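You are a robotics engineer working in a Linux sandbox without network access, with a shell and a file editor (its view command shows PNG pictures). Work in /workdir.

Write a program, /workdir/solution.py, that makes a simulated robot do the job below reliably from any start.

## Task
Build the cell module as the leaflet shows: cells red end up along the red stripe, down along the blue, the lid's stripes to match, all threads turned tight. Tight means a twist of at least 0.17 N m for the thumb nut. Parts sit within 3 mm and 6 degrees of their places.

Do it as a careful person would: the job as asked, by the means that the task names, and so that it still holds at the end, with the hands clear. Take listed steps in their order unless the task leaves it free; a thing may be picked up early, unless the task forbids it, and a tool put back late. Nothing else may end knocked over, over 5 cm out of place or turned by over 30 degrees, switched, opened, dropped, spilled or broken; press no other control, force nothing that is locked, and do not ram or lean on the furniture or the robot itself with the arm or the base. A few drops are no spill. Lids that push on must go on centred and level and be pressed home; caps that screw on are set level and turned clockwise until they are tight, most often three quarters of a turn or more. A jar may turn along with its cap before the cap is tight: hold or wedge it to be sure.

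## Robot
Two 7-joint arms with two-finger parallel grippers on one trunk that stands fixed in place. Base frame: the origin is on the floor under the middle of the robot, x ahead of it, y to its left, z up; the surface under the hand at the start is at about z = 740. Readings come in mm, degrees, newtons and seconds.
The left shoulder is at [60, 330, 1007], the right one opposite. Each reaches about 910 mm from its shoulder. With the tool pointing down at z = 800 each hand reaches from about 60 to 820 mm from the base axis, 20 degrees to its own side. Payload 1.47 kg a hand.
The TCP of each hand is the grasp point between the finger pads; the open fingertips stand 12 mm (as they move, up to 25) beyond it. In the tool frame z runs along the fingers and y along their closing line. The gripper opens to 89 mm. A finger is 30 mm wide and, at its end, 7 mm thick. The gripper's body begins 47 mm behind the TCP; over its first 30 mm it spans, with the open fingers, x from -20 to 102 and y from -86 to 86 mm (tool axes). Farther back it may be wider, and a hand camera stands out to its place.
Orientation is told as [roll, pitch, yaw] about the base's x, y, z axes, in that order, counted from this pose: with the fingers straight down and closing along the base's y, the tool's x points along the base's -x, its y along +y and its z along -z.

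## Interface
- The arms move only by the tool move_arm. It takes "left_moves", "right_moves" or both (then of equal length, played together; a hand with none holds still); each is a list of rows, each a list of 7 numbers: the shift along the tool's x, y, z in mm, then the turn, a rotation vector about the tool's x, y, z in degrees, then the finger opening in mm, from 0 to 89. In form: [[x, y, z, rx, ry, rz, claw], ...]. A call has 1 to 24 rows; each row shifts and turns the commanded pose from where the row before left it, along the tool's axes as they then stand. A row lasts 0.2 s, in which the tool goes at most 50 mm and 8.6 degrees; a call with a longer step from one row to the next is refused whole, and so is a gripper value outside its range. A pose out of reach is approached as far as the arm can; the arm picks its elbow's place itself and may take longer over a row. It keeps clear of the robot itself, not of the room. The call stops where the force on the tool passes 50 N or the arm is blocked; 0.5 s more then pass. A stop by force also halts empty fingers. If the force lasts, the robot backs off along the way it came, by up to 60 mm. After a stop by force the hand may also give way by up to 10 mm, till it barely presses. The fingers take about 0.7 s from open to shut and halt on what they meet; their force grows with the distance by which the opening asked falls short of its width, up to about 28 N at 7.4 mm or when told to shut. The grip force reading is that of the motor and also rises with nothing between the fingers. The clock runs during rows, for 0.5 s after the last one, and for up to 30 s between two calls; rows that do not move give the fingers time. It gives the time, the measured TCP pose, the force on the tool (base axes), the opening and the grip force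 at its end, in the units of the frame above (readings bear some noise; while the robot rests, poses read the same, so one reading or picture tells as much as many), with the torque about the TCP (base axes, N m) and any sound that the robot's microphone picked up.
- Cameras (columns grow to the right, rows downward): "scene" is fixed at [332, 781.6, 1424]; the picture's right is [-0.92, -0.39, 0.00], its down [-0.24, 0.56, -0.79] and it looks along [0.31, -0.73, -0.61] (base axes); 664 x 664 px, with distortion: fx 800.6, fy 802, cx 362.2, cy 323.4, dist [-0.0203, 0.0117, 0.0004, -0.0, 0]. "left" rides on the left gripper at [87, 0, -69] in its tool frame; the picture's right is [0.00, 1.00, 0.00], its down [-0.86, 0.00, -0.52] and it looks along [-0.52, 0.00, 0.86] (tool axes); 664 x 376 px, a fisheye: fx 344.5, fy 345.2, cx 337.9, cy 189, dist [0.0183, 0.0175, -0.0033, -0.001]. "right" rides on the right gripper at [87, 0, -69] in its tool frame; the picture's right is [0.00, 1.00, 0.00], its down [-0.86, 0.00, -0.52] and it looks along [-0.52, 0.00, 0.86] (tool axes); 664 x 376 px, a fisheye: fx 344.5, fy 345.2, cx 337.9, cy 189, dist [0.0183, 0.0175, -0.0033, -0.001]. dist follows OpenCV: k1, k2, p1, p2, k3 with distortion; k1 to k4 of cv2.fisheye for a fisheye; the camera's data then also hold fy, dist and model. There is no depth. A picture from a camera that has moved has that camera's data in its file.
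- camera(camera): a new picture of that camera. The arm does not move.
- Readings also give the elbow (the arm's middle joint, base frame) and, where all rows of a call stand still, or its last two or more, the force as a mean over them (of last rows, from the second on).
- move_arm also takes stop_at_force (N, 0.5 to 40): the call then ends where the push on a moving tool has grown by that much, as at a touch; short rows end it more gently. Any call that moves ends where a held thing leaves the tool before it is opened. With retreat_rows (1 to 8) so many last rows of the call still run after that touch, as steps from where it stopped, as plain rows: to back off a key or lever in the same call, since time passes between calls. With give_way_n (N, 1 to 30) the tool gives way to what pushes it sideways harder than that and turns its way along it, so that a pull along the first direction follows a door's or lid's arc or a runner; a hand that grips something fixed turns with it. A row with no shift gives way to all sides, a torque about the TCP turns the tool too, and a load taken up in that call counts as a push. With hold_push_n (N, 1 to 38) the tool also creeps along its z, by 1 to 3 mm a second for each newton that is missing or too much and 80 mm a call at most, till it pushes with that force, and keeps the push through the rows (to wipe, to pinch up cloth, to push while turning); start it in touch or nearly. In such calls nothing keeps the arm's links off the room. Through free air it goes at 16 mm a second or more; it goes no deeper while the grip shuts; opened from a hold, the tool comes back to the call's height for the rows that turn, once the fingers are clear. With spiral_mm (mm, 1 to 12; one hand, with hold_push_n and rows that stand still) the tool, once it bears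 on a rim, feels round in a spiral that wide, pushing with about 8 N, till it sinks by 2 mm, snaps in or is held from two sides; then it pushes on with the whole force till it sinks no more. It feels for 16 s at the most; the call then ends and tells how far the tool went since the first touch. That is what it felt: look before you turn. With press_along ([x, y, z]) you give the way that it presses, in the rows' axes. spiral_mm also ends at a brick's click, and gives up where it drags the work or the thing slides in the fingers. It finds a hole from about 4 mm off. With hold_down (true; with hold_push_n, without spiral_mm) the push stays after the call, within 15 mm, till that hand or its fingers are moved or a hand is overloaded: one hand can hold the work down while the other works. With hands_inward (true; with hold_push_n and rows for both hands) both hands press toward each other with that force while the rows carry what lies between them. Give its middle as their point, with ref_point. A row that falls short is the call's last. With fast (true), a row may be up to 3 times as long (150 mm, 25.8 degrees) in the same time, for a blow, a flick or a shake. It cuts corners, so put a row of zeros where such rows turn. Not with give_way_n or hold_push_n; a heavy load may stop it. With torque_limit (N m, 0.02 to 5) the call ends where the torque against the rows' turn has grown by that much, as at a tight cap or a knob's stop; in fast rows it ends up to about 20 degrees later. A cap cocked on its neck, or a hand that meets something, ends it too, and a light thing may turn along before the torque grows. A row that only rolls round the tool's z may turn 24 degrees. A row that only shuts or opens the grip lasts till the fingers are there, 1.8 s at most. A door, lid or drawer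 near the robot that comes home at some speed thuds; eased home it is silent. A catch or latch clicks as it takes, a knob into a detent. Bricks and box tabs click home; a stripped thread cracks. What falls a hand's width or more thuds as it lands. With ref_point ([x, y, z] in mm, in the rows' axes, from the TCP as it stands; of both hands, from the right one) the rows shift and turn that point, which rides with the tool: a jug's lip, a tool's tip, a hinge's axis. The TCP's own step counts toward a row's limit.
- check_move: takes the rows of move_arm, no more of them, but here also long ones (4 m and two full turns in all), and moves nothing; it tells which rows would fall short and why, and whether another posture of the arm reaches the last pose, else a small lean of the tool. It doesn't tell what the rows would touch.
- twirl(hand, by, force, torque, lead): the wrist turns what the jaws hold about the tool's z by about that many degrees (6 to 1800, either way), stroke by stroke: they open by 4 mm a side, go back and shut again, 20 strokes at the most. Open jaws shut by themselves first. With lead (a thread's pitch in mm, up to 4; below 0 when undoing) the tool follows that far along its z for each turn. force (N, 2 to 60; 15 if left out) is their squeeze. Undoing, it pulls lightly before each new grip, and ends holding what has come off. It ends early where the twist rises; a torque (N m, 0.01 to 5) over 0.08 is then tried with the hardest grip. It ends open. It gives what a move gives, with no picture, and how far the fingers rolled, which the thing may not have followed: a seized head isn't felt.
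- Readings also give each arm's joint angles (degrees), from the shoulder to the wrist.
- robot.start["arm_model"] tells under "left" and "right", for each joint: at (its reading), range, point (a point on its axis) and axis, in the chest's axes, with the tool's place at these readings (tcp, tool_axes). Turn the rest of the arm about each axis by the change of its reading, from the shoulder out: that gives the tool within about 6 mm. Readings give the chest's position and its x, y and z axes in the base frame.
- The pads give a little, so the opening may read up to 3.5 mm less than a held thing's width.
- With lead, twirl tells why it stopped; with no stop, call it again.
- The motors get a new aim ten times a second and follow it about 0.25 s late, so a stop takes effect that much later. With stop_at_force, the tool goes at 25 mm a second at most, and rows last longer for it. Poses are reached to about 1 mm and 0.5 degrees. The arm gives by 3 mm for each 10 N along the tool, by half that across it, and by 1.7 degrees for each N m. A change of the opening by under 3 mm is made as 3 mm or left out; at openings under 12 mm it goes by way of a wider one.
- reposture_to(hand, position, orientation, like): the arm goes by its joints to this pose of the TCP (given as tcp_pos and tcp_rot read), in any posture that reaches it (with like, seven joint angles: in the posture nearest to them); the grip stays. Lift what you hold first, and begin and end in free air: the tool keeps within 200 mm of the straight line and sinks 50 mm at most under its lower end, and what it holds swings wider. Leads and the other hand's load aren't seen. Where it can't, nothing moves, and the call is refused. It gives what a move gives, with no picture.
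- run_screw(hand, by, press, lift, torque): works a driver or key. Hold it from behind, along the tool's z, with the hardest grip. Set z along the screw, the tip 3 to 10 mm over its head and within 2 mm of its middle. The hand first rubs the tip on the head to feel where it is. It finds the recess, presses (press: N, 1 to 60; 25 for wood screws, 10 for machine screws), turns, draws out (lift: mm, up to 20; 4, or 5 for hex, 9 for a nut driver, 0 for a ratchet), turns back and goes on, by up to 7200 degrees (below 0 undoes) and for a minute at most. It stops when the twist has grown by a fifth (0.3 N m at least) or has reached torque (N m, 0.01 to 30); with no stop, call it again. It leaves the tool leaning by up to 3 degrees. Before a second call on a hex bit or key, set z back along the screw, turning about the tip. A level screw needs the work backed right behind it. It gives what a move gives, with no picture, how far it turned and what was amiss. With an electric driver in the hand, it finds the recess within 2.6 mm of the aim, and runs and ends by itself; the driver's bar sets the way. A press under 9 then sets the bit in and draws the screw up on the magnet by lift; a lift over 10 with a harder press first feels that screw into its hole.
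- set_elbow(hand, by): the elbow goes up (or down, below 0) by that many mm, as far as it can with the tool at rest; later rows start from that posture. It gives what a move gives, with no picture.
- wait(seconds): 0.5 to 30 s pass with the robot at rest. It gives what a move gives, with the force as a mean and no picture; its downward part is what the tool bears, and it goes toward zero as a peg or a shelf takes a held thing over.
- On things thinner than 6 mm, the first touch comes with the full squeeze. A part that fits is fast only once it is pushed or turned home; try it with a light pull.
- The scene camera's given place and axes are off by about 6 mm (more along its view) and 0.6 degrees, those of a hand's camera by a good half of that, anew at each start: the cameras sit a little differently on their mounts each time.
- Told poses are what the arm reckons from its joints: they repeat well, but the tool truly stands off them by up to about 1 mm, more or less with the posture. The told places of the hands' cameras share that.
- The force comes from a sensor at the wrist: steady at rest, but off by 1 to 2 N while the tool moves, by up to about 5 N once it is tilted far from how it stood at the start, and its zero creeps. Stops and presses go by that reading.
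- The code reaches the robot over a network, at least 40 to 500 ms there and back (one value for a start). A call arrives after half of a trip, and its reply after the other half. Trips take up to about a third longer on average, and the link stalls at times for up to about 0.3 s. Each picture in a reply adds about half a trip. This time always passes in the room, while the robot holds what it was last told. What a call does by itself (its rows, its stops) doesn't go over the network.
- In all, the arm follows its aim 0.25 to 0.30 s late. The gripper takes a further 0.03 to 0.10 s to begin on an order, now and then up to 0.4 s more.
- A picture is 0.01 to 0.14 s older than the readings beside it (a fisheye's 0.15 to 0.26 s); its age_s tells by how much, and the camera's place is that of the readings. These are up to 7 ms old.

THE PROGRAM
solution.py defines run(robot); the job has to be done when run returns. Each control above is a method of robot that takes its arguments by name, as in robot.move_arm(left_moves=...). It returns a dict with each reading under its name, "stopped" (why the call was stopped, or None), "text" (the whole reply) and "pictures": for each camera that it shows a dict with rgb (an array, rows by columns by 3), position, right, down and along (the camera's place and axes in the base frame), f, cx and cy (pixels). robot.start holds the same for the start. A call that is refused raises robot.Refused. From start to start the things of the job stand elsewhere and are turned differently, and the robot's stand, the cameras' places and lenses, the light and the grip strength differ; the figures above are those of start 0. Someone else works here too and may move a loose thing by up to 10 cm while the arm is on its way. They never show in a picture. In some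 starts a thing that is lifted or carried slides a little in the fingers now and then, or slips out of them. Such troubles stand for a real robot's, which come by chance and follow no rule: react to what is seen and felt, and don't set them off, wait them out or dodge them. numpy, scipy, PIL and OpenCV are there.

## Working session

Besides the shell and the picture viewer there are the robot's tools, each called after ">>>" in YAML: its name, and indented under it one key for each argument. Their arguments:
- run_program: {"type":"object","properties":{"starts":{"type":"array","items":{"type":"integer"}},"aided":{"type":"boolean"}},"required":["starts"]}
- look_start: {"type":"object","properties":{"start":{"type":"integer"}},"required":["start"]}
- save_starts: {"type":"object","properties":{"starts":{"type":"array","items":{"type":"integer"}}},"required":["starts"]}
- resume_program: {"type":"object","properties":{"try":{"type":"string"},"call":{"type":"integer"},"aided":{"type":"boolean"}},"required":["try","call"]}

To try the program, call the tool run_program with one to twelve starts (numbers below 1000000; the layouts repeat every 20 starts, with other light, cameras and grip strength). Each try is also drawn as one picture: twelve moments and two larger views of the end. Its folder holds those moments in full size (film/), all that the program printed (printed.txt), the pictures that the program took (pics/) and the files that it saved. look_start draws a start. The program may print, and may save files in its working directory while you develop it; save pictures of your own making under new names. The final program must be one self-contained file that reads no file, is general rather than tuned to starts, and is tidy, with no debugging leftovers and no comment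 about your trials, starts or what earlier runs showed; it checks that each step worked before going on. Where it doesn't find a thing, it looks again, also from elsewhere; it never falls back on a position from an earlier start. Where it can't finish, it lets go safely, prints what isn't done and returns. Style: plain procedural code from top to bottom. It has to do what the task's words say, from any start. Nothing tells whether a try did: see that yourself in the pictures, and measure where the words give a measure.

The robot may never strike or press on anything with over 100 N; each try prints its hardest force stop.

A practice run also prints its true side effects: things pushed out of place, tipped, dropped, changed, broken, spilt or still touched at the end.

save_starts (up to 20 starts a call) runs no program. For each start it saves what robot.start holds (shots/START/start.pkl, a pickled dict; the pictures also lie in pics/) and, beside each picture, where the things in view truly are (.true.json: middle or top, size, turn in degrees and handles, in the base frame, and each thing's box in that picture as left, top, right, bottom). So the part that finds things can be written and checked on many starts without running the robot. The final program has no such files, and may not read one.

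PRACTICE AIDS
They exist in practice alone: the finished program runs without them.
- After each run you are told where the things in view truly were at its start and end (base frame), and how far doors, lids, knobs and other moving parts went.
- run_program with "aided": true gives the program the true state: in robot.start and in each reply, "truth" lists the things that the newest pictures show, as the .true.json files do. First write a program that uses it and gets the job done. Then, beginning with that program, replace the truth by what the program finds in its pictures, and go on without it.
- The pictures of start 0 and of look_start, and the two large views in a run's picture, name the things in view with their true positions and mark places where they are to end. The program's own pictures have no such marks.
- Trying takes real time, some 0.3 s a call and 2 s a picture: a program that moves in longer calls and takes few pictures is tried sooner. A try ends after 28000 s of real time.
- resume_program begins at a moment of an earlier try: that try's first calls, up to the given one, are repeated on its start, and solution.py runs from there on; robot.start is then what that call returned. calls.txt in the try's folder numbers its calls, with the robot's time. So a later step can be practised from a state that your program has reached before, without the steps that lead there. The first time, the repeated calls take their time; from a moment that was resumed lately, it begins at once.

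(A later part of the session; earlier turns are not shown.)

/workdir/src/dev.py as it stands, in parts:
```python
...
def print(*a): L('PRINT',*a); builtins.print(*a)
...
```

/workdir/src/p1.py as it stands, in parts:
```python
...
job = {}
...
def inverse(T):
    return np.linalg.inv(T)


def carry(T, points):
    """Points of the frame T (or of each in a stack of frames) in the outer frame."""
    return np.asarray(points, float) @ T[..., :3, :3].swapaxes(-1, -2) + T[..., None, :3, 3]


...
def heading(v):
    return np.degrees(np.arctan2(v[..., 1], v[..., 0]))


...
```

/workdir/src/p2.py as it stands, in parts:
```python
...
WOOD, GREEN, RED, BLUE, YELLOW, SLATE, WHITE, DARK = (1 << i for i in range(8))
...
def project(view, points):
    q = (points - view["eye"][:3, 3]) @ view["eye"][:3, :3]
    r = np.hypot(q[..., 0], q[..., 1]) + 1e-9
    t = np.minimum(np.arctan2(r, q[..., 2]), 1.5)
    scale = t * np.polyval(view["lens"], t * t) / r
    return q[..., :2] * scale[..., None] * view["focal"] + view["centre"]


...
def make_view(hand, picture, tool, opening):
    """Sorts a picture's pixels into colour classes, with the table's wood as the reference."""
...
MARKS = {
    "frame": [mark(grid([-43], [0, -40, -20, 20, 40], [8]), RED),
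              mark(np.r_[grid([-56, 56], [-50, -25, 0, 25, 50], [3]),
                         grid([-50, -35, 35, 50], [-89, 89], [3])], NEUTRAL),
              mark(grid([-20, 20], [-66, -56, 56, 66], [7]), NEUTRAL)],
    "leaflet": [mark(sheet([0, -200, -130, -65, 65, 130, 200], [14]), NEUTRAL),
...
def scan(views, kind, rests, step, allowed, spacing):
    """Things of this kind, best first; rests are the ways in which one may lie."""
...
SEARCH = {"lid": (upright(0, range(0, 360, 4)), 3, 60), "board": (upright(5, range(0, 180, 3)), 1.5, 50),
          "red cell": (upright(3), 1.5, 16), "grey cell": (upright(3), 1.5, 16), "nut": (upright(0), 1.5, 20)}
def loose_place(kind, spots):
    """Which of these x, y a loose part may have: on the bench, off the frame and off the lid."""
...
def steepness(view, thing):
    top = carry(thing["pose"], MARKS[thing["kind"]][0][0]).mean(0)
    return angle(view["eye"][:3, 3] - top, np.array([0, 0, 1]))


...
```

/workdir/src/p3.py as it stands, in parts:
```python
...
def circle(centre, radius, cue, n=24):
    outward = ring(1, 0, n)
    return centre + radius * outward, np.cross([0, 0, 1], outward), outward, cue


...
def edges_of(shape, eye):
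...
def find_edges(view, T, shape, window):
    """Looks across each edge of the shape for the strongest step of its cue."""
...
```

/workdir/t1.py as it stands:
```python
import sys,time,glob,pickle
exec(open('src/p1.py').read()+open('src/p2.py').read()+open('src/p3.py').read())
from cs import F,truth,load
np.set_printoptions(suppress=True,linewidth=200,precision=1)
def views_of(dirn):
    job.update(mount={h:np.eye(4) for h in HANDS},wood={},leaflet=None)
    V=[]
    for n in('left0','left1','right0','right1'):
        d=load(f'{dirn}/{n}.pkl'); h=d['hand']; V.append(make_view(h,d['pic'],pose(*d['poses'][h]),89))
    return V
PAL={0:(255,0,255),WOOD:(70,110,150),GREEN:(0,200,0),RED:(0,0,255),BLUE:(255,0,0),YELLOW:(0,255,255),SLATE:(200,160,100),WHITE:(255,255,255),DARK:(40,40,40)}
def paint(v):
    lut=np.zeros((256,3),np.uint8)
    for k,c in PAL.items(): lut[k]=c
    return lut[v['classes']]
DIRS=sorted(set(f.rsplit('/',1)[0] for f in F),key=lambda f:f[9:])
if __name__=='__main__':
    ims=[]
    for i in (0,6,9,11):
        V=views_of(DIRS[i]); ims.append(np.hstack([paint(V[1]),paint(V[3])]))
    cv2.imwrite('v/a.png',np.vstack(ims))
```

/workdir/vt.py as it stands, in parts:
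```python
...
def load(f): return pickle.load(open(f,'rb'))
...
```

```bash
cd /workdir; cat src/p5.py src/p6.py src/dev.py
```

```text
# ---------------------------------------------------------------- moving

class Setback(Exception):
    """A step did not go as it should."""


def tool_pose(hand):
    reading = job["reading"]
    axes = Rotation.from_euler("xyz", reading[hand + "_tcp_rot"], degrees=True).as_matrix()
    return pose(reading[hand + "_tcp_pos"], axes @ DOWN)


def width(hand):
    return job["reading"][hand + "_gripper_width"]


def picture(hand):
    shot = job["robot"].camera(camera=hand)["pictures"][hand]
    return make_view(hand, shot, tool_pose(hand), width(hand))


def play(hand, poses, still=2, **options):
    """Runs the tool through the poses and lets it come to rest. Gives why it was stopped, or None."""
    rows, here = [], tool_pose(hand)
    for T in poses:
        step, here = inverse(here) @ T, T
        rows.append([*step[:3, 3], *Rotation.from_matrix(step[:3, :3]).as_rotvec(degrees=True)])
    rows = [[*map(float, row), float(job["opening"][hand])] for row in rows + [[0] * 6] * still]
    for i in range(0, len(rows), 24):
        job["reading"] = job["robot"].move_arm(**{hand + "_moves": rows[i:i + 24]}, **options)
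        if job["reading"]["stopped"]:
            break
    return job["reading"]["stopped"]


def set_fingers(hand, opening):
    job["opening"][hand] = opening
    play(hand, [], still=3)


def way(hand, start, end):
    """Poses along the straight line, turning the way round that keeps the wrist off its stop."""
    ends = []
    for T in (start, end):
        tilt = angle(T[:3, 2], DOWN[2]) * unit(np.cross(DOWN[2], T[:3, 2]))
        yaw = heading((turn(*-tilt) @ T[:3, :3] @ DOWN)[:, 0])
        bearing = heading(T[:3, 3] - 246.8 * T[:3, 2] - [60, 330 * SIDE[hand], 0])
        ends.append(np.r_[T[:3, 3], tilt, bearing + (yaw - bearing) % 360])
    change = ends[1] - ends[0]
    if angle(start[:3, 0], end[:3, 0]) < 10:
        change[6] = (change[6] + 180) % 360 - 180
    n = int(max(np.linalg.norm(change[:3]) / 42, (np.linalg.norm(change[3:6]) + abs(change[6])) / 8)) + 1
    steps = ends[0] + np.arange(1, n + 1)[:, None] / n * change
    return [pose(s[:3], turn(*s[3:6]) @ turn(z=s[6]) @ DOWN) for s in steps]


def off_by(hand, goal):
    """How far the tool is from the goal; a degree counts as a millimetre."""
    step = inverse(tool_pose(hand)) @ goal
    return max(np.linalg.norm(step[:3, 3]), np.degrees(Rotation.from_matrix(step[:3, :3]).magnitude()))


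def follow(hand, poses, **options):
    stopped = play(hand, poses, **options)
    if stopped:
        raise Setback(f"the {hand} hand was stopped: {stopped}")
    if off_by(hand, poses[-1]) > 6:
        raise Setback(f"the {hand} hand fell short")


def move(hand, goal, **options):
    follow(hand, way(hand, tool_pose(hand), goal), **options)


def settle(hand, goal):
    for _ in range(2):
        if off_by(hand, goal) > 0.5:
            move(hand, goal)


def travel(hand, goal):
    """A move through free air that bends toward the robot where the leaflet is in the way."""
    if hand != job["hand"]:
        park(job["hand"])
        job["hand"] = hand
    here = tool_pose(hand)
    poses = way(hand, here, goal)
    for back in (60, 120, 180):
        spots = carry(np.array(poses[:-1] or poses), np.r_[ring(90, 30), ring(110, -60)])
        if all(gaps(spots, block).all() for block in blocks_of("leaflet", job["leaflet"])):
            break
        middle = pose([-back, 0, 0]) @ way(hand, here, goal)[len(way(hand, here, goal)) // 2]
        poses = way(hand, here, middle) + way(hand, middle, goal)
    follow(hand, poses)


def park_pose(hand):
    return pose([450, 450 * SIDE[hand], 1040], turn(z=-90 * SIDE[hand]) @ DOWN)


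def elbow_up(hand):
    job["reading"] = job["robot"].reposture_to(
        hand=hand, position=park_pose(hand)[:3, 3].tolist(), orientation=[0, 0, -90 * SIDE[hand]],
        like=[-10, -10, 0, 125, 0, 60, 80])


def park(hand):
    job["opening"][hand] = 89
    travel(hand, park_pose(hand))
    if abs(job["reading"][hand + "_joint angles"][2]) > 25:
        elbow_up(hand)


def lookout(hand, spot, distance, yaw, lean=0):
    """A pose that looks at the spot, tilted as little as the arm's reach allows; or None."""
    outward = unit((spot - [60, 330 * SIDE[hand], 0]) * [1, 1, 0])
    for tilt in range(0, 40, 4):
        axes = turn(*tilt * np.cross(outward, [0, 0, 1])) @ turn(z=heading(outward) + yaw) @ DOWN
        T = pose(spot, axes @ turn(y=lean)) @ pose([30, 0, -distance])
        if spare_reach(hand, T) > 15 and T[2, 3] > SAFE + 20 and crowding(T[None], 0, 89, obstacles(hand)) < 1:
            return T
    return None


# ---------------------------------------------------------------- getting to know the bench

def survey():
    """Looks over the bench with both hands and finds the leaflet and the frame."""
    views = []
    for hand in HANDS:
        elbow_up(hand)
    for spots in ([(560, 400), (560, 130)], [(450, 250), (450, 0), (640, 250)]):
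        for hand in HANDS:
            for x, y in spots:
                travel(hand, pose([x, y * SIDE[hand], 1030], turn(z=-90 * SIDE[hand]) @ DOWN @ turn(y=10)))
                views.append(picture(hand))
        job["leaflet"] = None
        leaflets = scan(views, "leaflet", upright(0, range(-45, 46, 3)), 8, on_bench, 2000)
        job["leaflet"] = leaflets[0]["pose"] if leaflets else None
        frames = [frame for view in views
                  for frame in scan([view], "frame", upright(0, range(0, 360, 4)), 3, on_bench, 2000)]
        if frames:
            job["frame"] = dict.fromkeys(HANDS, max(frames, key=lambda f: f["score"])["pose"])
            return views
    raise Setback("the cell frame was not found")


def calibrate(hand):
    """Looks at the frame from all sides, which tells where it and the hand's camera truly sit."""
    views, frame = [], job["frame"][hand]
    for yaw, lean in ((45, 0), (135, 15), (225, 0), (315, 15)):
        goal = lookout(hand, frame[:3, 3], 165, yaw, lean)
        if goal is not None:
            travel(hand, goal)
            views.append(picture(hand))
    if len(views) < 3:
        raise Setback(f"the {hand} hand cannot look at the frame")
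    job["mount"][hand], job["frame"][hand], agreeing = fit_mount(views, frame)
    if agreeing < 90 * len(views):
        raise Setback(f"the {hand} camera does not show the frame clearly")
    return views


def look(hand):
    view = picture(hand)
    take_stock(view)
    return view


def missing(kind):
    return len(free_seats(kind)) - len(known(kind))


def search(kind, spots=()):
    """Looks at the given spots and then over the whole bench, until no part of this kind is missing."""
    spots = [np.r_[spot[:2], TABLE] for spot in spots]
    raster = grid([380, 580, 780], [-440, -220, 0, 220, 440], [TABLE])
    spots += sorted(raster, key=lambda s: (s[1] * SIDE[job["hand"]] < 0, -s[1] * SIDE[job["hand"]]))
    for yaw, spot in [(yaw, spot) for yaw in (110, 250) for spot in spots]:
        if missing(kind) <= 0:
            return
        hand = job["hand"] if spot[1] * SIDE[job["hand"]] > -120 else HANDS[int(spot[1] < 0)]
        goal = lookout(hand, spot, 220, yaw) if on_bench(spot) else None
        if goal is not None:
            job["opening"][hand] = 89
            travel(hand, goal)
            look(hand)


# ---------------------------------------------------------------- taking and placing

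SEATS = {"board": [pose([0, 0, 7])], "lid": [pose([0, 0, 72])], "nut": [pose([0, y, 83]) for y in (-61, 61)],
         **{kind: [pose(socket) for socket in SOCKETS[kind]] for kind in CELLS}}
# how far over its seat a part first meets the module, and the push that seats it
ENTRY = {"board": (27, 8), "grey cell": (13, 8), "red cell": (13, 8), "lid": (21, 8), "nut": (10, 3)}


def free_seats(kind):
    return [seat for seat in SEATS[kind]
            if not any(k == kind and apart(seat, taken) < 1 for k, taken in job["built"])]


def shows(view, kind, T):
    """How well the picture shows a part at the pose T, give or take a little."""
    near = np.array([pose([*shift, 0]) @ T for shift in grid([-1.5, 0, 1.5], [-1.5, 0, 1.5])])
    return match([view], MARKS[kind], near).max()


def holding(hand, kind):
    return job["opening"][hand] == 0 and -3.5 < width(hand) - HOLD[kind][0] < 2


def take(step):
    """Picks the planned thing up. Gives its pose in the tool's frame."""
    hand, grip, kind, T = step["hand"], step["grip"], step["thing"]["kind"], step["thing"]["pose"]
    shut, opened = HOLD[kind][:2]
    job["opening"][hand] = 70
    travel(hand, raised(T @ grip, SAFE - T[2, 3]))
    far = look(hand)
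    thing = min(known(kind), key=lambda t: apart(t["pose"], T), default=None)
    if thing is None or apart(thing["pose"], T) > 12 or shows(far, kind, thing["pose"]) < 0.5:
        job["things"] = [t for t in job["things"] if t is not step["thing"]]
        job["last seen"] = [T[:3, 3]]
        raise Setback(f"the {kind} is not where it was")
    found = thing["pose"]
    if kind == "board" and found[:3, 0] @ T[:3, 0] < 0:
        found = found @ pose(axes=turn(z=180))
    spread = np.array([3, 3, 0.3, 0.01, 0.01, 3 if kind in ("board", "lid") else 0.01])
    T, _ = measure([far], found, kind, spread)
    if not np.isfinite(crowding((T @ grip)[None], shut, opened, obstacles(hand, thing))):
        raise Setback(f"there is no room for the fingers at the {kind}")
    job["opening"][hand] = opened
    move(hand, raised(T @ grip, max(BLOCKS[kind][-1][-1] - HOLD[kind][3], 0) + 35))
    move(hand, T @ grip, stop_at_force=4)
    near = picture(hand)
    spread[2] = 4 if kind in CELLS else 1
    T, agreeing = measure([far, near], T, kind, spread, (14, 8, 4, 2, 2))
    if agreeing < 45 or shows(near, kind, T) < 0.25:
        raise Setback(f"the {kind} is not between the fingers")
    settle(hand, T @ grip)
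    held = inverse(tool_pose(hand)) @ T
    set_fingers(hand, 0)
    if not holding(hand, kind):
        raise Setback(f"the fingers did not close on the {kind}")
    job["things"] = [t for t in job["things"] if t is not thing]
    job["rest"] = T if kind == "board" else job["rest"]
    job["load"] = kind
    held[1, 3] = 0 if kind != "lid" else held[1, 3]
    move(hand, raised(tool_pose(hand), SAFE - T[2, 3]))
    return held


def in_hand(view, kind, held):
    """The pose of the part in the fingers as the picture shows it."""
    shapes = [kind, "cell side"] if kind in CELLS else [kind]
    x, agreeing = fit_edges(lambda x: [(view, view["tool"] @ nudge(x) @ held, s) for s in shapes],
                            [0.5, 0.7, 0.5, 0.2, 0.5, 0.3], (8, 4, 2, 2))
    return nudge(x) @ held


def refresh_frame(view):
    hand = view["hand"]
    job["frame"][hand], _ = measure([view], job["frame"][hand], "frame",
                                    [0.5, 0.5, 0.01, 0.01, 0.01, 0.3], (4, 3, 2, 2))


def height_over(hand, goal):
    return tool_pose(hand)[2, 3] - goal[2, 3]


def lower(hand, goal, entry, push):
    """Lowers the held part until it bears, and feels for the way in if that is too early."""
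    move(hand, raised(goal, height_over(hand, goal)))
    move(hand, raised(goal, entry + 4), stop_at_force=5)
    settle(hand, raised(goal, entry + 4))
    play(hand, way(hand, tool_pose(hand), raised(goal, -6)), still=0, stop_at_force=push)
    if height_over(hand, goal) > 3 and entry:
        down = (-tool_pose(hand)[2, :3]).tolist()
        play(hand, [], still=4, hold_push_n=8, spiral_mm=4, press_along=down)
    return height_over(hand, goal)


def let_go(hand, kind, rise):
    set_fingers(hand, HOLD[kind][2])
    job["load"] = None
    move(hand, raised(tool_pose(hand), 30), stop_at_force=6)
    job["opening"][hand] = 60
    move(hand, raised(tool_pose(hand), rise - 30))


def build_in(step, held, seat):
    hand, kind = step["hand"], step["thing"]["kind"]
    rise = SAFE - TABLE - seat[2, 3] + (12 if kind in ("lid", "nut") else 0)
    travel(hand, raised(job["frame"][hand] @ seat @ step["spin"] @ inverse(held), rise))
    view = picture(hand)
    if not holding(hand, kind):
        raise Setback(f"the {kind} slipped out of the fingers")
    held = in_hand(view, kind, held)
    if kind not in ("lid", "nut"):
        refresh_frame(view)
    short = lower(hand, job["frame"][hand] @ seat @ step["spin"] @ inverse(held), *ENTRY[kind])
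    if abs(short) > 3 or not holding(hand, kind):
        raise Setback(f"the {kind} did not go into its place")
    let_go(hand, kind, max(rise, 50))
    view = look(hand)
    if shows(view, kind, job["frame"][hand] @ seat) < 0.4:
        raise Setback(f"the {kind} does not show in its place")
    job["built"].append((kind, seat))
    if kind not in ("lid", "nut"):
        refresh_frame(view)


def put_aside(step, held, spot):
    hand, kind = step["hand"], step["thing"]["kind"]
    travel(hand, raised(spot @ step["spin"] @ inverse(held), SAFE - spot[2, 3]))
    held = in_hand(picture(hand), kind, held)
    if lower(hand, spot @ step["spin"] @ inverse(held), 0, 2) > 6:
        raise Setback(f"something is in the way of the {kind}")
    let_go(hand, kind, SAFE - spot[2, 3])
    look(hand)


def free_spots(kind):
    """Places on the bench with room all round, those between the hands first."""
    spots = grid(range(380, 600, 20), range(-240, 241, 20), [TABLE])
    room = np.min([gaps(spots - [0, 0, 9], block) for block in obstacles(job["hand"])[1:]], 0)
    cost = np.hypot(spots[:, 0] - 480, spots[:, 1]) + 10 * np.maximum((120 if kind == "lid" else 70) - room, 0)
    frame = job["frame"][job["hand"]]
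    return [pose([*spots[i, :2], frame[2, 3]], frame[:3, :3]) for i in np.argsort(cost)[:30:10]]


def bring_one(kind):
    """Brings a part of this kind to the seat that is hardest to reach, or to a place on the way."""
    if missing(kind) > 0:
        search(kind, job.pop("last seen", ()))
    things = known(kind)
    if not things:
        raise Setback(f"no {kind} was found")
    takes = [grip_costs(kind, t["pose"], HOLD[kind][1], t) for t in things]

    def best_step(put):
        return min((plan(t, take, put) for t, take in zip(things, takes)), key=lambda s: s["cost"])

    seats = free_seats(kind)
    puts = [grip_costs(kind, job["frame"][job["hand"]] @ seat, HOLD[kind][2]) for seat in seats]
    least = [min((grips(kind)[1][:, None] + put[hand]).min() for hand in HANDS) for put in puts]
    i = int(np.argmax(least))
    step = best_step(puts[i])
    if step["cost"] < least[i] + 30 or (step["cost"] < np.inf and (kind == "board" or job["relayed"])):
        build_in(step, take(step), seats[i])
        return
    for spot in free_spots(kind) if kind != "board" else ():
        step = best_step(grip_costs(kind, spot, HOLD[kind][1]))
        if step["cost"] < np.inf:
            put_aside(step, take(step), spot)
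            job["relayed"] = True
            return
    raise Setback(f"no hand can bring the {kind} to its place")


def recover():
    hand = job["hand"]
    if job["opening"][hand] == 0:
        set_fingers(hand, min(width(hand) + 8, 89))
    job["load"] = None
    T = tool_pose(hand)
    play(hand, way(hand, T, raised(T, max(SAFE + 40 - T[2, 3], 10))))


# ---------------------------------------------------------------- tightening

def tighten(seat):
    options = []
    for hand in HANDS:
        for yaw in range(0, 360, 30):
            T = job["frame"][hand] @ seat @ pose([0, 0, 29], turn(z=yaw) @ DOWN)
            spare = min(spare_reach(hand, raised(T, 25)), 40) + 10 * (hand == job["hand"])
            options.append((spare - 0.02 * angle(T[:3, 0], tool_pose(hand)[:3, 0]), hand, T))
    _, hand, T = max(options, key=lambda option: option[0])
    job["opening"][hand] = 40
    travel(hand, raised(T, 25))
    nut, agreeing = measure([picture(hand)], job["frame"][hand] @ seat, "nut", [1, 1, 0.2, 0.01, 0.01, 0.01])
    T[:2, 3] = nut[:2, 3]
    move(hand, T, stop_at_force=4)
    settle(hand, T)
    for _ in range(6):
        job["reading"] = job["robot"].twirl(hand=hand, by=1800, torque=0.25, lead=1.0)
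        job["opening"][hand] = width(hand)
        stopped = job["reading"]["stopped"] or ""
        if "torque asked" in stopped:
            break
        here = tool_pose(hand)
        upright_axes = turn(z=heading(-here[:3, 0])) @ DOWN
        settle(hand, pose([*T[:2, 3], max(here[2, 3], T[2, 3] - 6)], upright_axes))
    else:
        raise Setback("the nut did not come tight")
    move(hand, raised(tool_pose(hand), 35), stop_at_force=6)


# ---------------------------------------------------------------- the job

def run(robot):
    job.clear()
    job.update(robot=robot, reading=robot.start, hand="left", opening=dict.fromkeys(HANDS, 89),
               mount=dict.fromkeys(HANDS, np.eye(4)), wood={}, leaflet=None, rest=None, things=[],
               built=[], load=None, setbacks=0, dice=np.random.default_rng(0))
    views = survey()
    for hand in reversed(HANDS):
        views += calibrate(hand)
    for view in views:
        view["eye"] = view["told"] @ job["mount"][view["hand"]]
        take_stock(view)
    for kind in PARTS:
        while free_seats(kind):
            count = len(job["built"])
            job.update(setbacks=0, relayed=False)
            while len(job["built"]) == count:
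                try:
                    bring_one(kind)
                except Setback as setback:
                    print(f"trying again: {setback}")
                    job["setbacks"] += 1
                    recover()
                    if job["setbacks"] > 3:
                        return
            if kind == "nut":
                tighten(job["built"][-1][1])
    park(job["hand"])


# ================= DEV
import pickle, time, traceback, builtins
np.set_printoptions(suppress=True,linewidth=200,precision=1)
LOG=open('log.txt','w'); D={'n':0,'truth':None,'calls':0}
def L(*a): builtins.print('%5.0f #%d'%(job['reading']['time'],D['calls']),*a,file=LOG,flush=True)
def print(*a): L('PRINT',*a); builtins.print(*a)
def vec(T): return np.r_[T[:3,3],Rotation.from_matrix(T[:3,:3]).as_rotvec(degrees=True)]
def tv(T): return '%s yaw %.0f tilt %.1f'%(T[:3,3],heading(-T[:3,0]),angle(T[:3,2],DOWN[2]))
class Spy:
    def __init__(s,r): s.r=r; s.start=r.start; s.Refused=r.Refused
    def __getattr__(s,n):
        def f(**k):
            D['calls']+=1; o=getattr(s.r,n)(**k)
            if n=='camera':
                h=k['camera']; D['truth']=o.get('truth'); D['n']+=1
                if h in HANDS: pickle.dump({'pic':dict(o['pictures'][h]),'hand':h,'tool':tool_pose(h),'w':width(h),'truth':o.get('truth'),'job':{k:v for k,v in job.items() if k not in('robot','reading','dice')}},open('p%03d.pkl'%D['n'],'wb'))
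            elif n!='check_move':
                h=k.get('hand') or ('left' if 'left_moves' in k else 'right'); job['reading']=o
                L('   ',n[:4],h[0],len(k.get(h+'_moves',[])),{a:b for a,b in k.items() if a in('stop_at_force','spiral_mm','by')} or '',tv(tool_pose(h)),'w',width(h),'F',np.array(o[h+'_ft_force']),'j3 %.0f'%o[h+'_joint angles'][2],(o['stopped'] or '')[:70],{a:b for a,b in o.items() if not a.startswith(('left_','right_','chest')) and a not in('time','stopped','text','pictures','truth')} or '')
                if n=='twirl' or 'spiral_mm' in k: L(o['text'][-400:] if n!='twirl' else o[h+'_wrist_torque'])
            return o
        return f
NAME={'board':'protection board','lid':'contact lid','nut':'thumb nut'}
MID={'board':21,'lid':11.5,'nut':6.5}
def terr(kind,T):
    c=carry(T,[[0,0,MID.get(kind,32.5)]])[0]
    tt=[t for t in D['truth'] or [] if t['name']==NAME.get(kind,'battery cell')]
    if not tt: return ''
    t=min(tt,key=lambda t:np.linalg.norm(c-t['centre'])); return 'err %s tilt %s'%(c-t['centre'],t['tilt'])
def wrap(name,after):
    f=globals()[name]
    def g(*a,**k):
        o=f(*a,**k); after(o,*a,**k); return o
    globals()[name]=g
wrap('fit_mount',lambda o,*a:L('MOUNT',vec(o[0]),vec(o[1]),o[2]))
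wrap('measure',lambda o,views,T,shape,*a:L('  measure p%d'%D['n'],shape,vec(o[0]),o[1],terr(shape,o[0]) if shape!='frame' else ''))
wrap('in_hand',lambda o,view,kind,held:L('  in hand p%d'%D['n'],kind,vec(o@inverse(held)),terr(kind,view['tool']@o),'before',terr(kind,view['tool']@held)))
wrap('shows',lambda o,view,kind,T:L('  shows p%d'%D['n'],kind,'%.2f'%o))
wrap('lower',lambda o,*a:L('  LOWER short %.1f'%o))
wrap('look',lambda o,h:L('  look p%d'%D['n'],{k:len(known(k)) for k in PARTS if known(k)}))
_take=take
def take(step,*a):
    L('TAKE',step['thing']['kind'],step['hand'],step['thing']['pose'][:3,3],'lean %.0f cost %.0f'%(np.degrees(np.arcsin(step['grip'][2,0])),step['cost'])); return _take(step,*a)
_run=run
def run(robot):
    t0=time.process_time()
    try: _run(Spy(robot))
    except Exception: L(traceback.format_exc()); raise
    builtins.print('built',len(job['built']),'cpu %.0f'%(time.process_time()-t0))
```

```bash
cd /workdir; ls runs/009_start103 | head -20; wc runs/009_start103/log.txt; grep -v '^ *[0-9]* #[0-9]*     ' runs/009_start103/log.txt | cut -c1-170 | head -150
```

```text
calls.txt
film
film.png
log.txt
p001.pkl
p002.pkl
p003.pkl
p004.pkl
p005.pkl
p006.pkl
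p007.pkl
p008.pkl
p009.pkl
p010.pkl
p011.pkl
p012.pkl
p013.pkl
p014.pkl
p015.pkl
p016.pkl
  251  6256 32078 runs/009_start103/log.txt
   41 #19 MOUNT [-1.9 -0.7 -4.2 -0.4  0.2  0.1] [548.6  30.  739.9   0.    0.    0.1] 1037
   74 #31 MOUNT [ 1.5  1.2  2.2  0.2 -0.1 -0.1] [550.9  31.6 739.7   0.    0.    0.2] 938
   74 #31 TAKE board left [386.  -29.5 745. ] lean 0 cost 4
   85 #34   look p13 {'board': 7, 'grey cell': 4, 'red cell': 4, 'lid': 1, 'nut': 2}
   85 #34   shows p13 board 0.83
   85 #34   measure p13 board [383.8 -27.8 745.   -0.   -0.  176.7] 64 err [0.8 1.2 0. ] tilt 0
   91 #37   measure p14 board [383.1 -27.9 746.4   0.   -0.  176.3] 97 err [0.1 1.1 1.4] tilt 0
   91 #37   shows p14 board 0.59
  100 #43   in hand p15 board [-0.   0.   0.2  0.  -0.2  0. ] err [0.  1.7 0.7] tilt 1 before err [0.  1.6 0.9] tilt 1
  100 #43   measure p15 frame [550.9  31.4 739.7  -0.   -0.    0.3] 188 
  111 #48   LOWER short 1.4
  117 #52   look p16 {'board': 6, 'grey cell': 4, 'red cell': 4, 'lid': 1, 'nut': 2}
  117 #52   shows p16 board 0.83
  117 #52   measure p16 frame [551.4  31.3 739.7  -0.   -0.    0.5] 174 
  117 #52 TAKE grey cell left [694.3 275.  743. ] lean 0 cost 8
  124 #54   look p17 {'board': 6, 'grey cell': 4, 'red cell': 4, 'lid': 1, 'nut': 2}
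  124 #54   shows p17 grey cell 0.98
  124 #54   measure p17 grey cell [690.4 275.9 743.1  -0.    0.    0. ] 40 err [-0.6 -0.1 -2.4] tilt 180
  130 #57   measure p18 grey cell [691.1 277.8 747.3   0.   -0.    0. ] 65 err [0.1 1.8 1.8] tilt 180
  130 #57   shows p18 grey cell 0.99
  139 #63   in hand p19 grey cell [-0.6 -0.9 -0.   0.  -0.3  0. ] err [0.9 1.4 1.1] tilt 180 before err [2.  0.7 1. ] tilt 180
  139 #63   measure p19 frame [551.6  31.6 739.7  -0.   -0.    0.3] 113 
  150 #68   LOWER short 1.8
  156 #72   look p20 {'board': 6, 'grey cell': 3, 'red cell': 4, 'lid': 1, 'nut': 2}
  156 #72   shows p20 grey cell 0.98
  156 #72   measure p20 frame [551.4  32.4 739.7  -0.   -0.    0.3] 115 
  156 #72 TAKE grey cell left [668.3 195.8 743. ] lean 0 cost 14
  160 #74   look p21 {'board': 5, 'grey cell': 3, 'red cell': 4, 'lid': 1, 'nut': 2}
  160 #74   shows p21 grey cell 0.98
  160 #74   measure p21 grey cell [669.4 198.8 743.   -0.    0.    0. ] 40 err [ 0.4 -0.2 -2.5] tilt 180
  166 #77   measure p22 grey cell [670.  200.5 747.3   0.   -0.    0. ] 62 err [1.  1.5 1.8] tilt 180
  166 #77   shows p22 grey cell 0.99
  177 #82   in hand p23 grey cell [-1.2 -0.1 -0.6 -0.  -0.7 -0. ] err [0.4 1.3 1.9] tilt 180 before err [ 0.4 -0.3  1.3] tilt 180
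  177 #82   measure p23 frame [551.3  31.9 739.7  -0.   -0.    0.3] 150 
  185 #85   LOWER short 1.7
  191 #89   look p24 {'board': 5, 'grey cell': 3, 'red cell': 4, 'lid': 1, 'nut': 4}
  191 #89   shows p24 grey cell 0.84
  191 #89   measure p24 frame [551.4  31.9 739.7  -0.    0.    0.3] 147 
  191 #89 TAKE grey cell left [616.5 212.2 743. ] lean 0 cost 14
  198 #91   look p25 {'board': 5, 'grey cell': 3, 'red cell': 4, 'lid': 1, 'nut': 3}
  198 #91   shows p25 grey cell 0.98
  198 #91   measure p25 grey cell [619.  212.3 743.1  -0.    0.    0. ] 35 err [-0.   0.3 -2.4] tilt 180
  204 #94   measure p26 grey cell [619.5 213.9 747.1   0.   -0.    0. ] 63 err [0.5 1.9 1.6] tilt 180
  204 #94   shows p26 grey cell 0.99
  216 #100   in hand p27 grey cell [-1.  -0.4 -0.3 -0.  -0.7 -0. ] err [0.  1.1 1.5] tilt 180 before err [-0.4 -0.3  1.2] tilt 180
  216 #100   measure p27 frame [551.5  31.7 739.7  -0.    0.    0.3] 148 
  224 #103   LOWER short 1.7
  230 #107   look p28 {'board': 5, 'grey cell': 2, 'red cell': 4, 'lid': 1, 'nut': 4}
  230 #107   shows p28 grey cell 0.86
  230 #107   measure p28 frame [551.3  31.8 739.7   0.    0.    0.2] 137 
  230 #107 TAKE grey cell left [629.3 251.2 743. ] lean 0 cost 22
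  234 #109   look p29 {'board': 6, 'grey cell': 2, 'red cell': 4, 'lid': 1, 'nut': 3}
  234 #109   shows p29 grey cell 0.98
  234 #109   measure p29 grey cell [628.2 252.9 743.   -0.   -0.   -0. ] 40 err [-0.8  1.9 -2.5] tilt 180
  240 #112   measure p30 grey cell [630.1 252.3 747.4  -0.   -0.    0. ] 62 err [1.1 1.3 1.9] tilt 180
  240 #112   shows p30 grey cell 0.99
  251 #118   in hand p31 grey cell [-0.1  0.9  0.3  0.   0.3  0. ] err [0.8 0.9 0.6] tilt 180 before err [-0.1  0.8  1. ] tilt 180
  251 #118   measure p31 frame [551.2  32.1 739.7  -0.    0.    0.3] 136 
  262 #123   LOWER short 1.3
  267 #127   look p32 {'board': 5, 'grey cell': 1, 'red cell': 4, 'lid': 1, 'nut': 2}
  267 #127   shows p32 grey cell 0.98
  267 #127   measure p32 frame [550.   32.3 739.7  -0.    0.    0.4] 135 
  267 #127 TAKE red cell left [415.5 282.  743. ] lean 0 cost 8
  273 #129   look p33 {'board': 5, 'grey cell': 1, 'red cell': 4, 'lid': 1, 'nut': 2}
  273 #129   shows p33 red cell 0.98
  273 #129   measure p33 red cell [414.8 281.8 743.   -0.   -0.    0. ] 48 err [1.8 0.8 3.5] tilt 0
  279 #132   measure p34 red cell [414.2 281.5 741.8  -0.   -0.   -0. ] 93 err [1.2 0.5 2.3] tilt 0
  279 #132   shows p34 red cell 0.28
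  288 #138   in hand p35 red cell [-0.3 -1.1  0.1 -0.3 -0.5 -0. ] err [1.  1.  1.4] tilt 1 before err [ 1.3 -0.   1.5] tilt 1
  288 #138   measure p35 frame [550.5  32.6 739.7  -0.    0.    0.2] 113 
  300 #143   LOWER short 1.6
  305 #147   look p36 {'board': 5, 'grey cell': 1, 'red cell': 3, 'lid': 1, 'nut': 6}
  305 #147   shows p36 red cell 0.98
  305 #147   measure p36 frame [550.9  32.5 739.7   0.    0.    0.3] 103 
  305 #147 TAKE red cell left [679.5 239.2 743. ] lean 0 cost 14
  312 #149   look p37 {'board': 5, 'grey cell': 1, 'red cell': 3, 'lid': 1, 'nut': 3}
  312 #149   shows p37 red cell 0.98
  312 #149   measure p37 red cell [680.8 238.  743.   -0.   -0.    0. ] 48 err [ 1.8 -0.  -2.5] tilt 0
  318 #152   measure p38 red cell [679.3 239.5 747.2  -0.   -0.   -0. ] 89 err [0.3 1.5 1.7] tilt 0
  318 #152   shows p38 red cell 0.25
  326 #157   in hand p39 red cell [ 0.5  0.5  0.7  0.3 -0.  -0. ] err [0.8 1.  0.7] tilt 1 before err [0.5 0.6 1.4] tilt 1
  326 #157   measure p39 frame [550.4  32.4 739.7   0.    0.    0.2] 113 
  337 #162   LOWER short 0.9
  343 #166   look p40 {'board': 6, 'grey cell': 1, 'red cell': 2, 'lid': 1, 'nut': 2}
  343 #166   shows p40 red cell 0.98
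  343 #166   measure p40 frame [550.   32.4 739.7  -0.    0.    0.1] 107 
  343 #166 TAKE red cell left [452.2 125.2 743. ] lean 0 cost 15
  353 #169   look p41 {'board': 6, 'grey cell': 1, 'red cell': 2, 'lid': 1, 'nut': 3}
  353 #169   shows p41 red cell 0.98
  353 #169   measure p41 red cell [449.  124.4 743.    0.    0.    0. ] 48 err [0.  1.4 3.5] tilt 0
  359 #172   measure p42 red cell [449.7 124.6 741.6  -0.   -0.   -0. ] 95 err [0.7 1.6 2.1] tilt 0
  359 #172   shows p42 red cell 0.25
  372 #177 PRINT trying again: the left hand was stopped: stopped in row 24 (left hand): the held thing left the tool; the commanded pose is now the measured one
  375 #179 Traceback (most recent call last):
  File "solution.py", line 1042, in run
    try: _run(Spy(robot))
         ~~~~^^^^^^^^^^^^
  File "solution.py", line 984, in run
    bring_one(kind)
    ~~~~~~~~~^^^^^^
  File "solution.py", line 900, in bring_one
    search(kind, job.pop("last seen", ()))
    ~~~~~~^^^^^^^^^^^^^^^^^^^^^^^^^^^^^^^^
  File "solution.py", line 748, in search
    goal = lookout(hand, spot, 220, yaw) if on_bench(spot) else None
                                            ~~~~~~~~^^^^^^
  File "solution.py", line 251, in on_bench
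    good &= ~within(job["leaflet"], spots, -3, 600, 225)
             ~~~~~~^^^^^^^^^^^^^^^^^^^^^^^^^^^^^^^^^^^^^
  File "solution.py", line 243, in within
    local = (spots - T[:2, 3]) @ T[:2, :2]
             ~~~~~~^~~~~~~~~~
ValueError: operands could not be broadcast together with shapes (3,) (2,) 
```

```bash
cd /workdir; grep -E '^ *(3[4-7][0-9]) #' runs/009_start103/log.txt | cut -c1-200; tail -12 runs/009_start103/calls.txt | cut -c1-300; cat t3.py t4.py | head -60
```

```text
  341 #164     move l 3 {'stop_at_force': 6} [522.3  23.2 848.8] yaw -90 tilt 0.5 w 24.1 F [ 0.  -0.2 -0.1] j3 -31  {"left joints allow a turn about the tool's z of": [330.0, -90.0]}
  343 #165     move l 4  [522.4  22.8 920.2] yaw -90 tilt 0.5 w 59.9 F [-0.2  0.2 -0.2] j3 -33  {"left joints allow a turn about the tool's z of": [300.0, -90.0]}
  343 #166   look p40 {'board': 6, 'grey cell': 1, 'red cell': 2, 'lid': 1, 'nut': 2}
  343 #166   shows p40 red cell 0.98
  343 #166   measure p40 frame [550.   32.4 739.7  -0.    0.    0.1] 107 
  343 #166 TAKE red cell left [452.2 125.2 743. ] lean 0 cost 15
  350 #167     move l 24  [470.2  95.2 919.1] yaw 79 tilt 0.5 w 70.0 F [0.  0.2 0.2] j3 -13  {"left joints allow a turn about the tool's z of": [100.0, -240.0]}
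  353 #168     move l 12  [449.3 125.4 919.6] yaw -0 tilt 0.4 w 70.0 F [ 0.3  0.2 -0.1] j3 -12  {"left joints allow a turn about the tool's z of": [20.0, -320.0]}
  353 #169   look p41 {'board': 6, 'grey cell': 1, 'red cell': 2, 'lid': 1, 'nut': 3}
  353 #169   shows p41 red cell 0.98
  353 #169   measure p41 red cell [449.  124.4 743.    0.    0.    0. ] 48 err [0.  1.4 3.5] tilt 0
  356 #170     move l 4  [445.6 124.1 867.3] yaw -0 tilt 0.2 w 31.1 F [ 0.  -0.1 -0.1] j3 -12  {"left joints allow a turn about the tool's z of": [20.0, -320.0]}
  359 #171     move l 4 {'stop_at_force': 4} [445.4 125.2 813.9] yaw 0 tilt 0.4 w 31.1 F [0.1 0.1 0.1] j3 -11  {"left joints allow a turn about the tool's z of": [20.0, -360.0]}
  359 #172   measure p42 red cell [449.7 124.6 741.6  -0.   -0.   -0. ] 95 err [0.7 1.6 2.1] tilt 0
  359 #172   shows p42 red cell 0.25
  361 #173     move l 3  [447.2 124.2 812. ] yaw -0 tilt 0.2 w 31.1 F [0.2 0.  0. ] j3 -11  {"left joints allow a turn about the tool's z of": [20.0, -360.0]}
  362 #174     move l 3  [446.3 124.6 812.2] yaw -0 tilt 0.2 w 31.1 F [ 0.1 -0.2 -0.1] j3 -11  {"left joints allow a turn about the tool's z of": [20.0, -360.0]}
  364 #175     move l 3  [446.5 124.5 812.4] yaw -0 tilt 0.4 w 18.5 F [ 0.  -0.1  0.1] j3 -11  {"left joints allow a turn about the tool's z of": [20.0, -360.0]}
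  366 #176     move l 5  [447.1 124.6 918.8] yaw -0 tilt 0.2 w 18.5 F [-0.2  0.3 -0.7] j3 -10  {"left joints allow a turn about the tool's z of": [20.0, -320.0]}
  372 #177     move l 24  [499.8  69.8 919.5] yaw -170 tilt 0.1 w 0.0 F [-0.2  0.  -0.1] j3 -15 stopped in row 24 (left hand): the held thing left the tool; the comma {"left joints allow a turn about 
  372 #177 PRINT trying again: the left hand was stopped: stopped in row 24 (left hand): the held thing left the tool; the commanded pose is now the measured one
  373 #178     move l 3  [499.7  69.8 919.5] yaw -170 tilt 0.1 w 8.1 F [-0.1  0.4 -0.1] j3 -15  {"left joints allow a turn about the tool's z of": [220.0, -140.0]}
  375 #179     move l 3  [500.   69.9 929.7] yaw -170 tilt 0.1 w 8.1 F [-0.2  0.2 -0.1] j3 -15  {"left joints allow a turn about the tool's z of": [210.0, -140.0]}
  375 #179 Traceback (most recent call last):
168 353.4 s move_arm
169 353.7 s camera
170 355.7 s move_arm
171 359.1 s move_arm
172 359.3 s camera
173 360.9 s move_arm
174 362.3 s move_arm
175 363.9 s move_arm
176 365.7 s move_arm
177 371.6 s move_arm
178 373.2 s move_arm
179 374.6 s move_arm
from t1 import *
HR=np.array([3.05,1.14,1.8,-.01,-.32,-.11]); HL=np.array([-3.3,4.2,2.85,-.08,.15,.3])
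job.update(mount={'right':nudge(HR),'left':nudge(HL)},wood={},leaflet=None)
def vw(f):
    d=load(f); h=d['hand']; v=make_view(h,d['pic'],pose(*d['poses'][h]),d['r'][h+'_gripper_width']); v['raw']=d['pic']['rgb']; v['truth']=d['truth']; return v
def crop(v,c,half,sc,pts=(),cls=False,gain=1.6):
    im=paint(v) if cls else np.clip(v['raw'][:,:,::-1]*gain,0,255).astype(np.uint8)
    c=project(v,np.array(c,float)); M=np.array([[sc,0,sc*(half-c[0])],[0,sc,sc*(half-c[1])]])
    im=cv2.warpAffine(im,M,(2*half*sc,2*half*sc),flags=cv2.INTER_NEAREST if cls else cv2.INTER_CUBIC)
    for i,P in enumerate(pts):
        for p in (project(v,P) if P.shape[-1]==3 else P): cv2.circle(im,tuple(np.rint(M@np.r_[p,1]).astype(int).tolist()),1 if len(pts)<3 else 2,[(0,255,0),(255,0,255),(0,255,255),(0,128,255),(255,255,0)][i%5],-1)
    return im
if __name__=='__main__':
  ims=[]
  for f in ['runs/005_start3/b0.pkl','runs/005_start3/b1.pkl','runs/003_start3/fl05.pkl','runs/003_start3/fl08.pkl']:
    v=vw(f); T=pose([383,-31,744],turn(z=-4))
    r=scan([v],MARKS['board'],upright(5,range(0,180,3)),2,on_bench,least=.3,spacing=50)
    if r: T=r[0]['pose']; print(T[:3,3],heading(T[:3,0]),r[0]['score'],[round(match([v],[m if i else m],T[None])[0],2) for i,m in enumerate(MARKS['board'])])
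    ims.append(np.vstack([crop(v,T[:3,3]+[0,0,25],100,2,[carry(T,m[0]) for m in MARKS['board']],c) for c in(0,1)]))
  cv2.imwrite('v/a.png',np.hstack(ims))
from t3 import *
np.set_printoptions(precision=2)
def vec(T): return np.r_[T[:3,3],Rotation.from_matrix(T[:3,:3]).as_rotvec(degrees=True)]
def over(v,T,shapes,c,half,sc,w=2):
    pts=[[],[]]
    for s in shapes:
        pts[0]+= [carry(T,e[0]) for e in edges_of(s,carry(inverse(T),v['eye'][None,:3,3])[0])]; pts[1].append(find_edges(v,T,s,w)[1])
    return crop(v,carry(T,[c])[0],half,sc,[np.concatenate(p) for p in pts])
if __name__=='__main__':
  for h,n in(('r',13),('l',10)):
    V=[vw('runs/003_start3/f%s%02d.pkl'%(h,i)) for i in range(n)]
    print([ (v['tool'][:3,3].round().tolist(),round(heading(-v['tool'][:3,0]))) for v in V])
    for idx in (range(n),[0,1,2,3],[4,5,6,7],[1,3,5,8]):
        t0=time.time(); M,Fr,k=fit_mount([V[i] for i in idx],pose([555,25,740],turn(z=2))); print(h,vec(M),vec(Fr),k,round(time.time()-t0,1))
    M,Fr,k=fit_mount(V,pose([555,25,740],turn(z=2)))
    for v in V:
        v['eye']=v['told']@M; T,k=measure([v],Fr,'frame',[1,1,.1,.01,.01,.7],(4,3,2,2)); print(vec(inverse(Fr)@T)[[0,1,5]],k,end='; ')
    print()
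  cv2.imwrite('v/a.png',np.hstack([over(V[i],Fr,['nest','frame'],[0,0,10],190,2) for i in(0,3)]))
```

View /workdir/runs/009_start103/film.png

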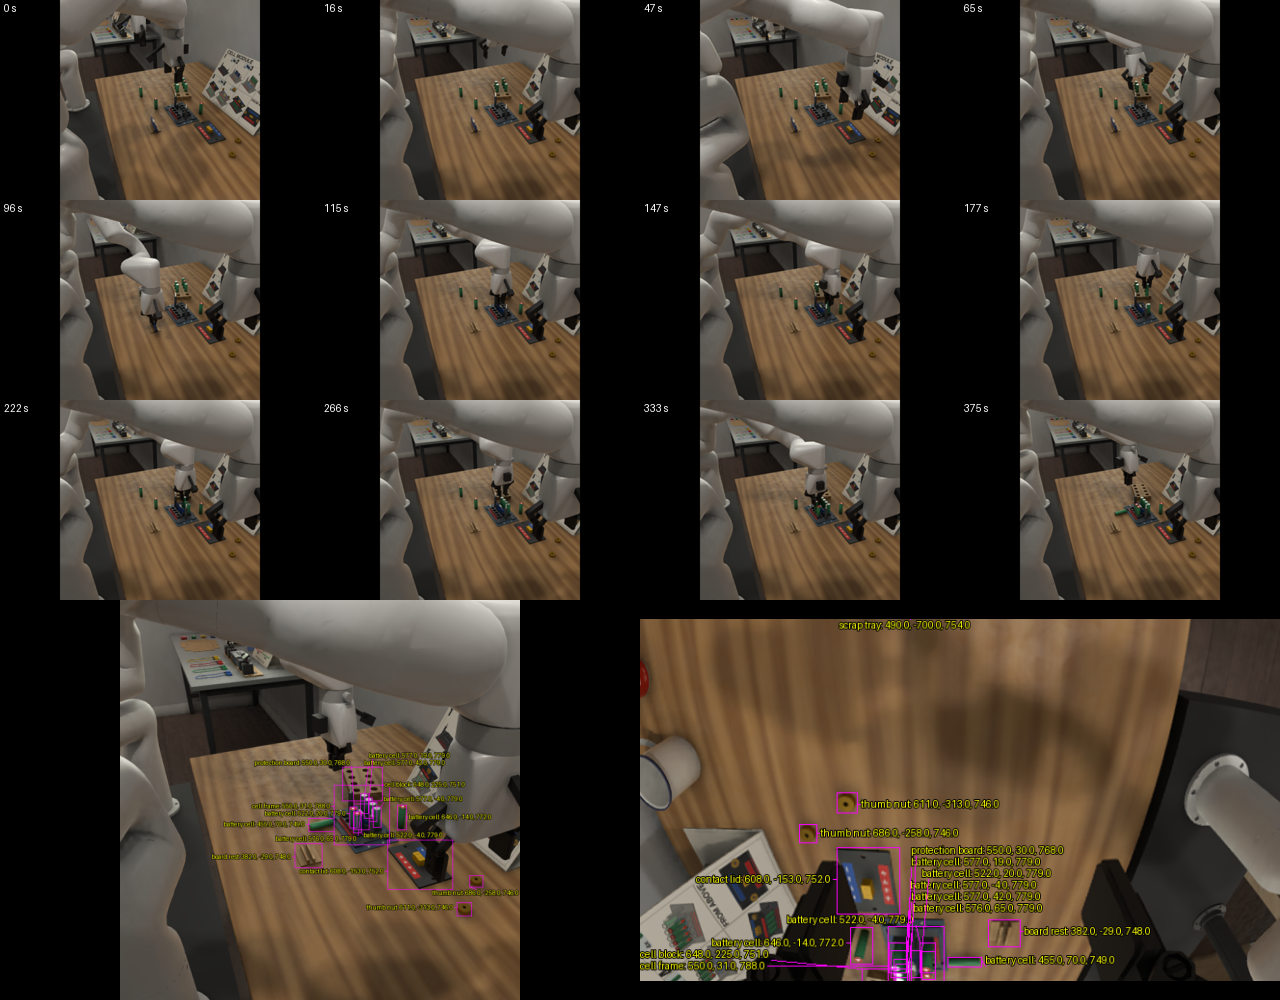

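```bash
cd /workdir; cat > dv.py <<'E'
import glob,pickle,time,sys
for f in sorted(glob.glob('/workdir/src/p[1-9].py')): exec(compile(open(f).read(),f,'exec'))
np.set_printoptions(suppress=True,linewidth=200,precision=1)
def R(n): return sorted(glob.glob('/workdir/runs/%03d_*'%n))[0]
def vec(T): return np.r_[T[:3,3],Rotation.from_matrix(T[:3,:3]).as_rotvec(degrees=True)]
def vw(run,n,keep=False):
    d=pickle.load(open((R(run) if isinstance(run,int) else run)+'/p%03d.pkl'%n,'rb'))
    if not keep: job.clear(); job.update(d['job']); job['dice']=np.random.default_rng(0)
    v=make_view(d['hand'],d['pic'],d['tool'],d['w']); v['raw']=d['pic']['rgb']; v['truth']=d['truth']; v['w']=d['w']; return v
PAL={0:(255,0,255),WOOD:(90,140,190),GREEN:(0,200,0),RED:(0,0,255),BLUE:(255,60,0),YELLOW:(0,255,255),SLATE:(130,110,90),WHITE:(255,255,255),DARK:(30,30,30)}
def paint(v):
    im=np.zeros(v['classes'].shape+(3,),np.uint8)
    for k,c in PAL.items(): im[v['classes']==k]=c
    return im
def raw(v,gain=1.6): return np.clip(v['raw'][:,:,::-1]*gain,0,255).astype(np.uint8)
COL=[(0,255,0),(255,0,255),(0,255,255),(0,128,255),(255,255,0)]
def crop(v,c,half,sc,pts=(),cls=False,gain=1.6):
    im=paint(v) if cls else raw(v,gain)
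    c=project(v,np.array(c,float)) if len(c)==3 else np.array(c,float); M=np.array([[sc,0,sc*(half-c[0])],[0,sc,sc*(half-c[1])]],float)
    im=cv2.warpAffine(im,M,(int(2*half*sc),int(2*half*sc)),flags=cv2.INTER_NEAREST if cls else cv2.INTER_CUBIC)
    for i,P in enumerate(pts):
        for p in (project(v,P) if P.shape[-1]==3 else P): cv2.circle(im,tuple(np.rint(M@np.r_[p,1]).astype(int).tolist()),1,COL[i%5],-1)
    return im
def over(v,T,shapes,c,half,sc,w=2,**k):
    pts=[[],[]]
    for s in shapes:
        pts[0]+= [carry(T,e[0]) for e in edges_of(s,carry(inverse(T),v['eye'][None,:3,3])[0])]; pts[1].append(find_edges(v,T,s,w)[1])
    return crop(v,carry(T,[c])[0],half,sc,[np.concatenate(p) for p in pts],**k)
def sheetof(ims,n,out='v/a.png'):
    h=max(i.shape[0] for i in ims); w=max(i.shape[1] for i in ims)
    ims=[np.pad(i,((0,h-i.shape[0]),(0,w-i.shape[1]),(0,0))) for i in ims]; ims+=[ims[0]*0]*(-len(ims)%n)
    cv2.imwrite(out,np.vstack([np.hstack(ims[i:i+n]) for i in range(0,len(ims),n)]))
def label(im,s): return cv2.putText(np.ascontiguousarray(im),s,(3,13),0,0.42,(255,255,255),1,cv2.LINE_AA)
E
cat > a1.py <<'E'
from dv import *
v=vw(9,42)
for t in job['things']: print(t['kind'],t['pose'][:3,3],round(heading(t['pose'][:3,0])),round(t['score'],2))
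ims=[]
for n in range(1,43):
    v=vw(9,n)
    if n<13: m=pickle.load(open(R(9)+'/p013.pkl','rb'))['job']; job.update(m); v['eye']=v['told']@job['mount'][v['hand']]
    for kind in ('board','nut','grey cell'):
        rests,step,sp=SEARCH[kind]
        for t in scan([v],kind,rests,step,lambda s:loose_place(kind,s),sp):
            nm={'board':'protection board','nut':'thumb nut'}.get(kind,'battery cell')
            tt=[x for x in v['truth'] if x['name']==nm and np.linalg.norm(t['pose'][:2,3]-x['centre'][:2])<12]
            if not tt and steepness(v,t)<56 and loose_place(kind,t['pose'][:2,3]):
                c=carry(t['pose'],MARKS[kind][0][0]).mean(0)
                ims.append(label(np.vstack([crop(v,c,50,1.5,[carry(t['pose'],m[0]) for m in MARKS[kind]] if k else [],k) for k in(0,1)]),'%d %s %.2f'%(n,kind[:5],t['score'])))
print(len(ims)); sheetof(ims[:27],9)
E
python3 a1.py
```

```text
nut [617.  178.5 740. ] 0 0.56
red cell [449.2 124.5 743. ] 0 0.97
red cell [645.2 -10.2 743. ] 0 0.98
board [754.5 142.5 745. ] 102 0.63
grey cell [586.2 -73.1 743. ] 0 0.75
lid [ 610. -151.  740.] -2 0.96
nut [ 614.  -309.9  740. ] 0 0.96
nut [ 688.  -256.5  740. ] 0 0.96
board [ 757.1 -192.1  745. ] 12 0.58
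board [748.9 -43.5 745. ] 51 0.65
board [ 979.5 -329.1  745. ] 91 0.58
board [ 771. -252.  745.] 121 0.65
board [759.5  48.5 745. ] 9 0.58
35
```

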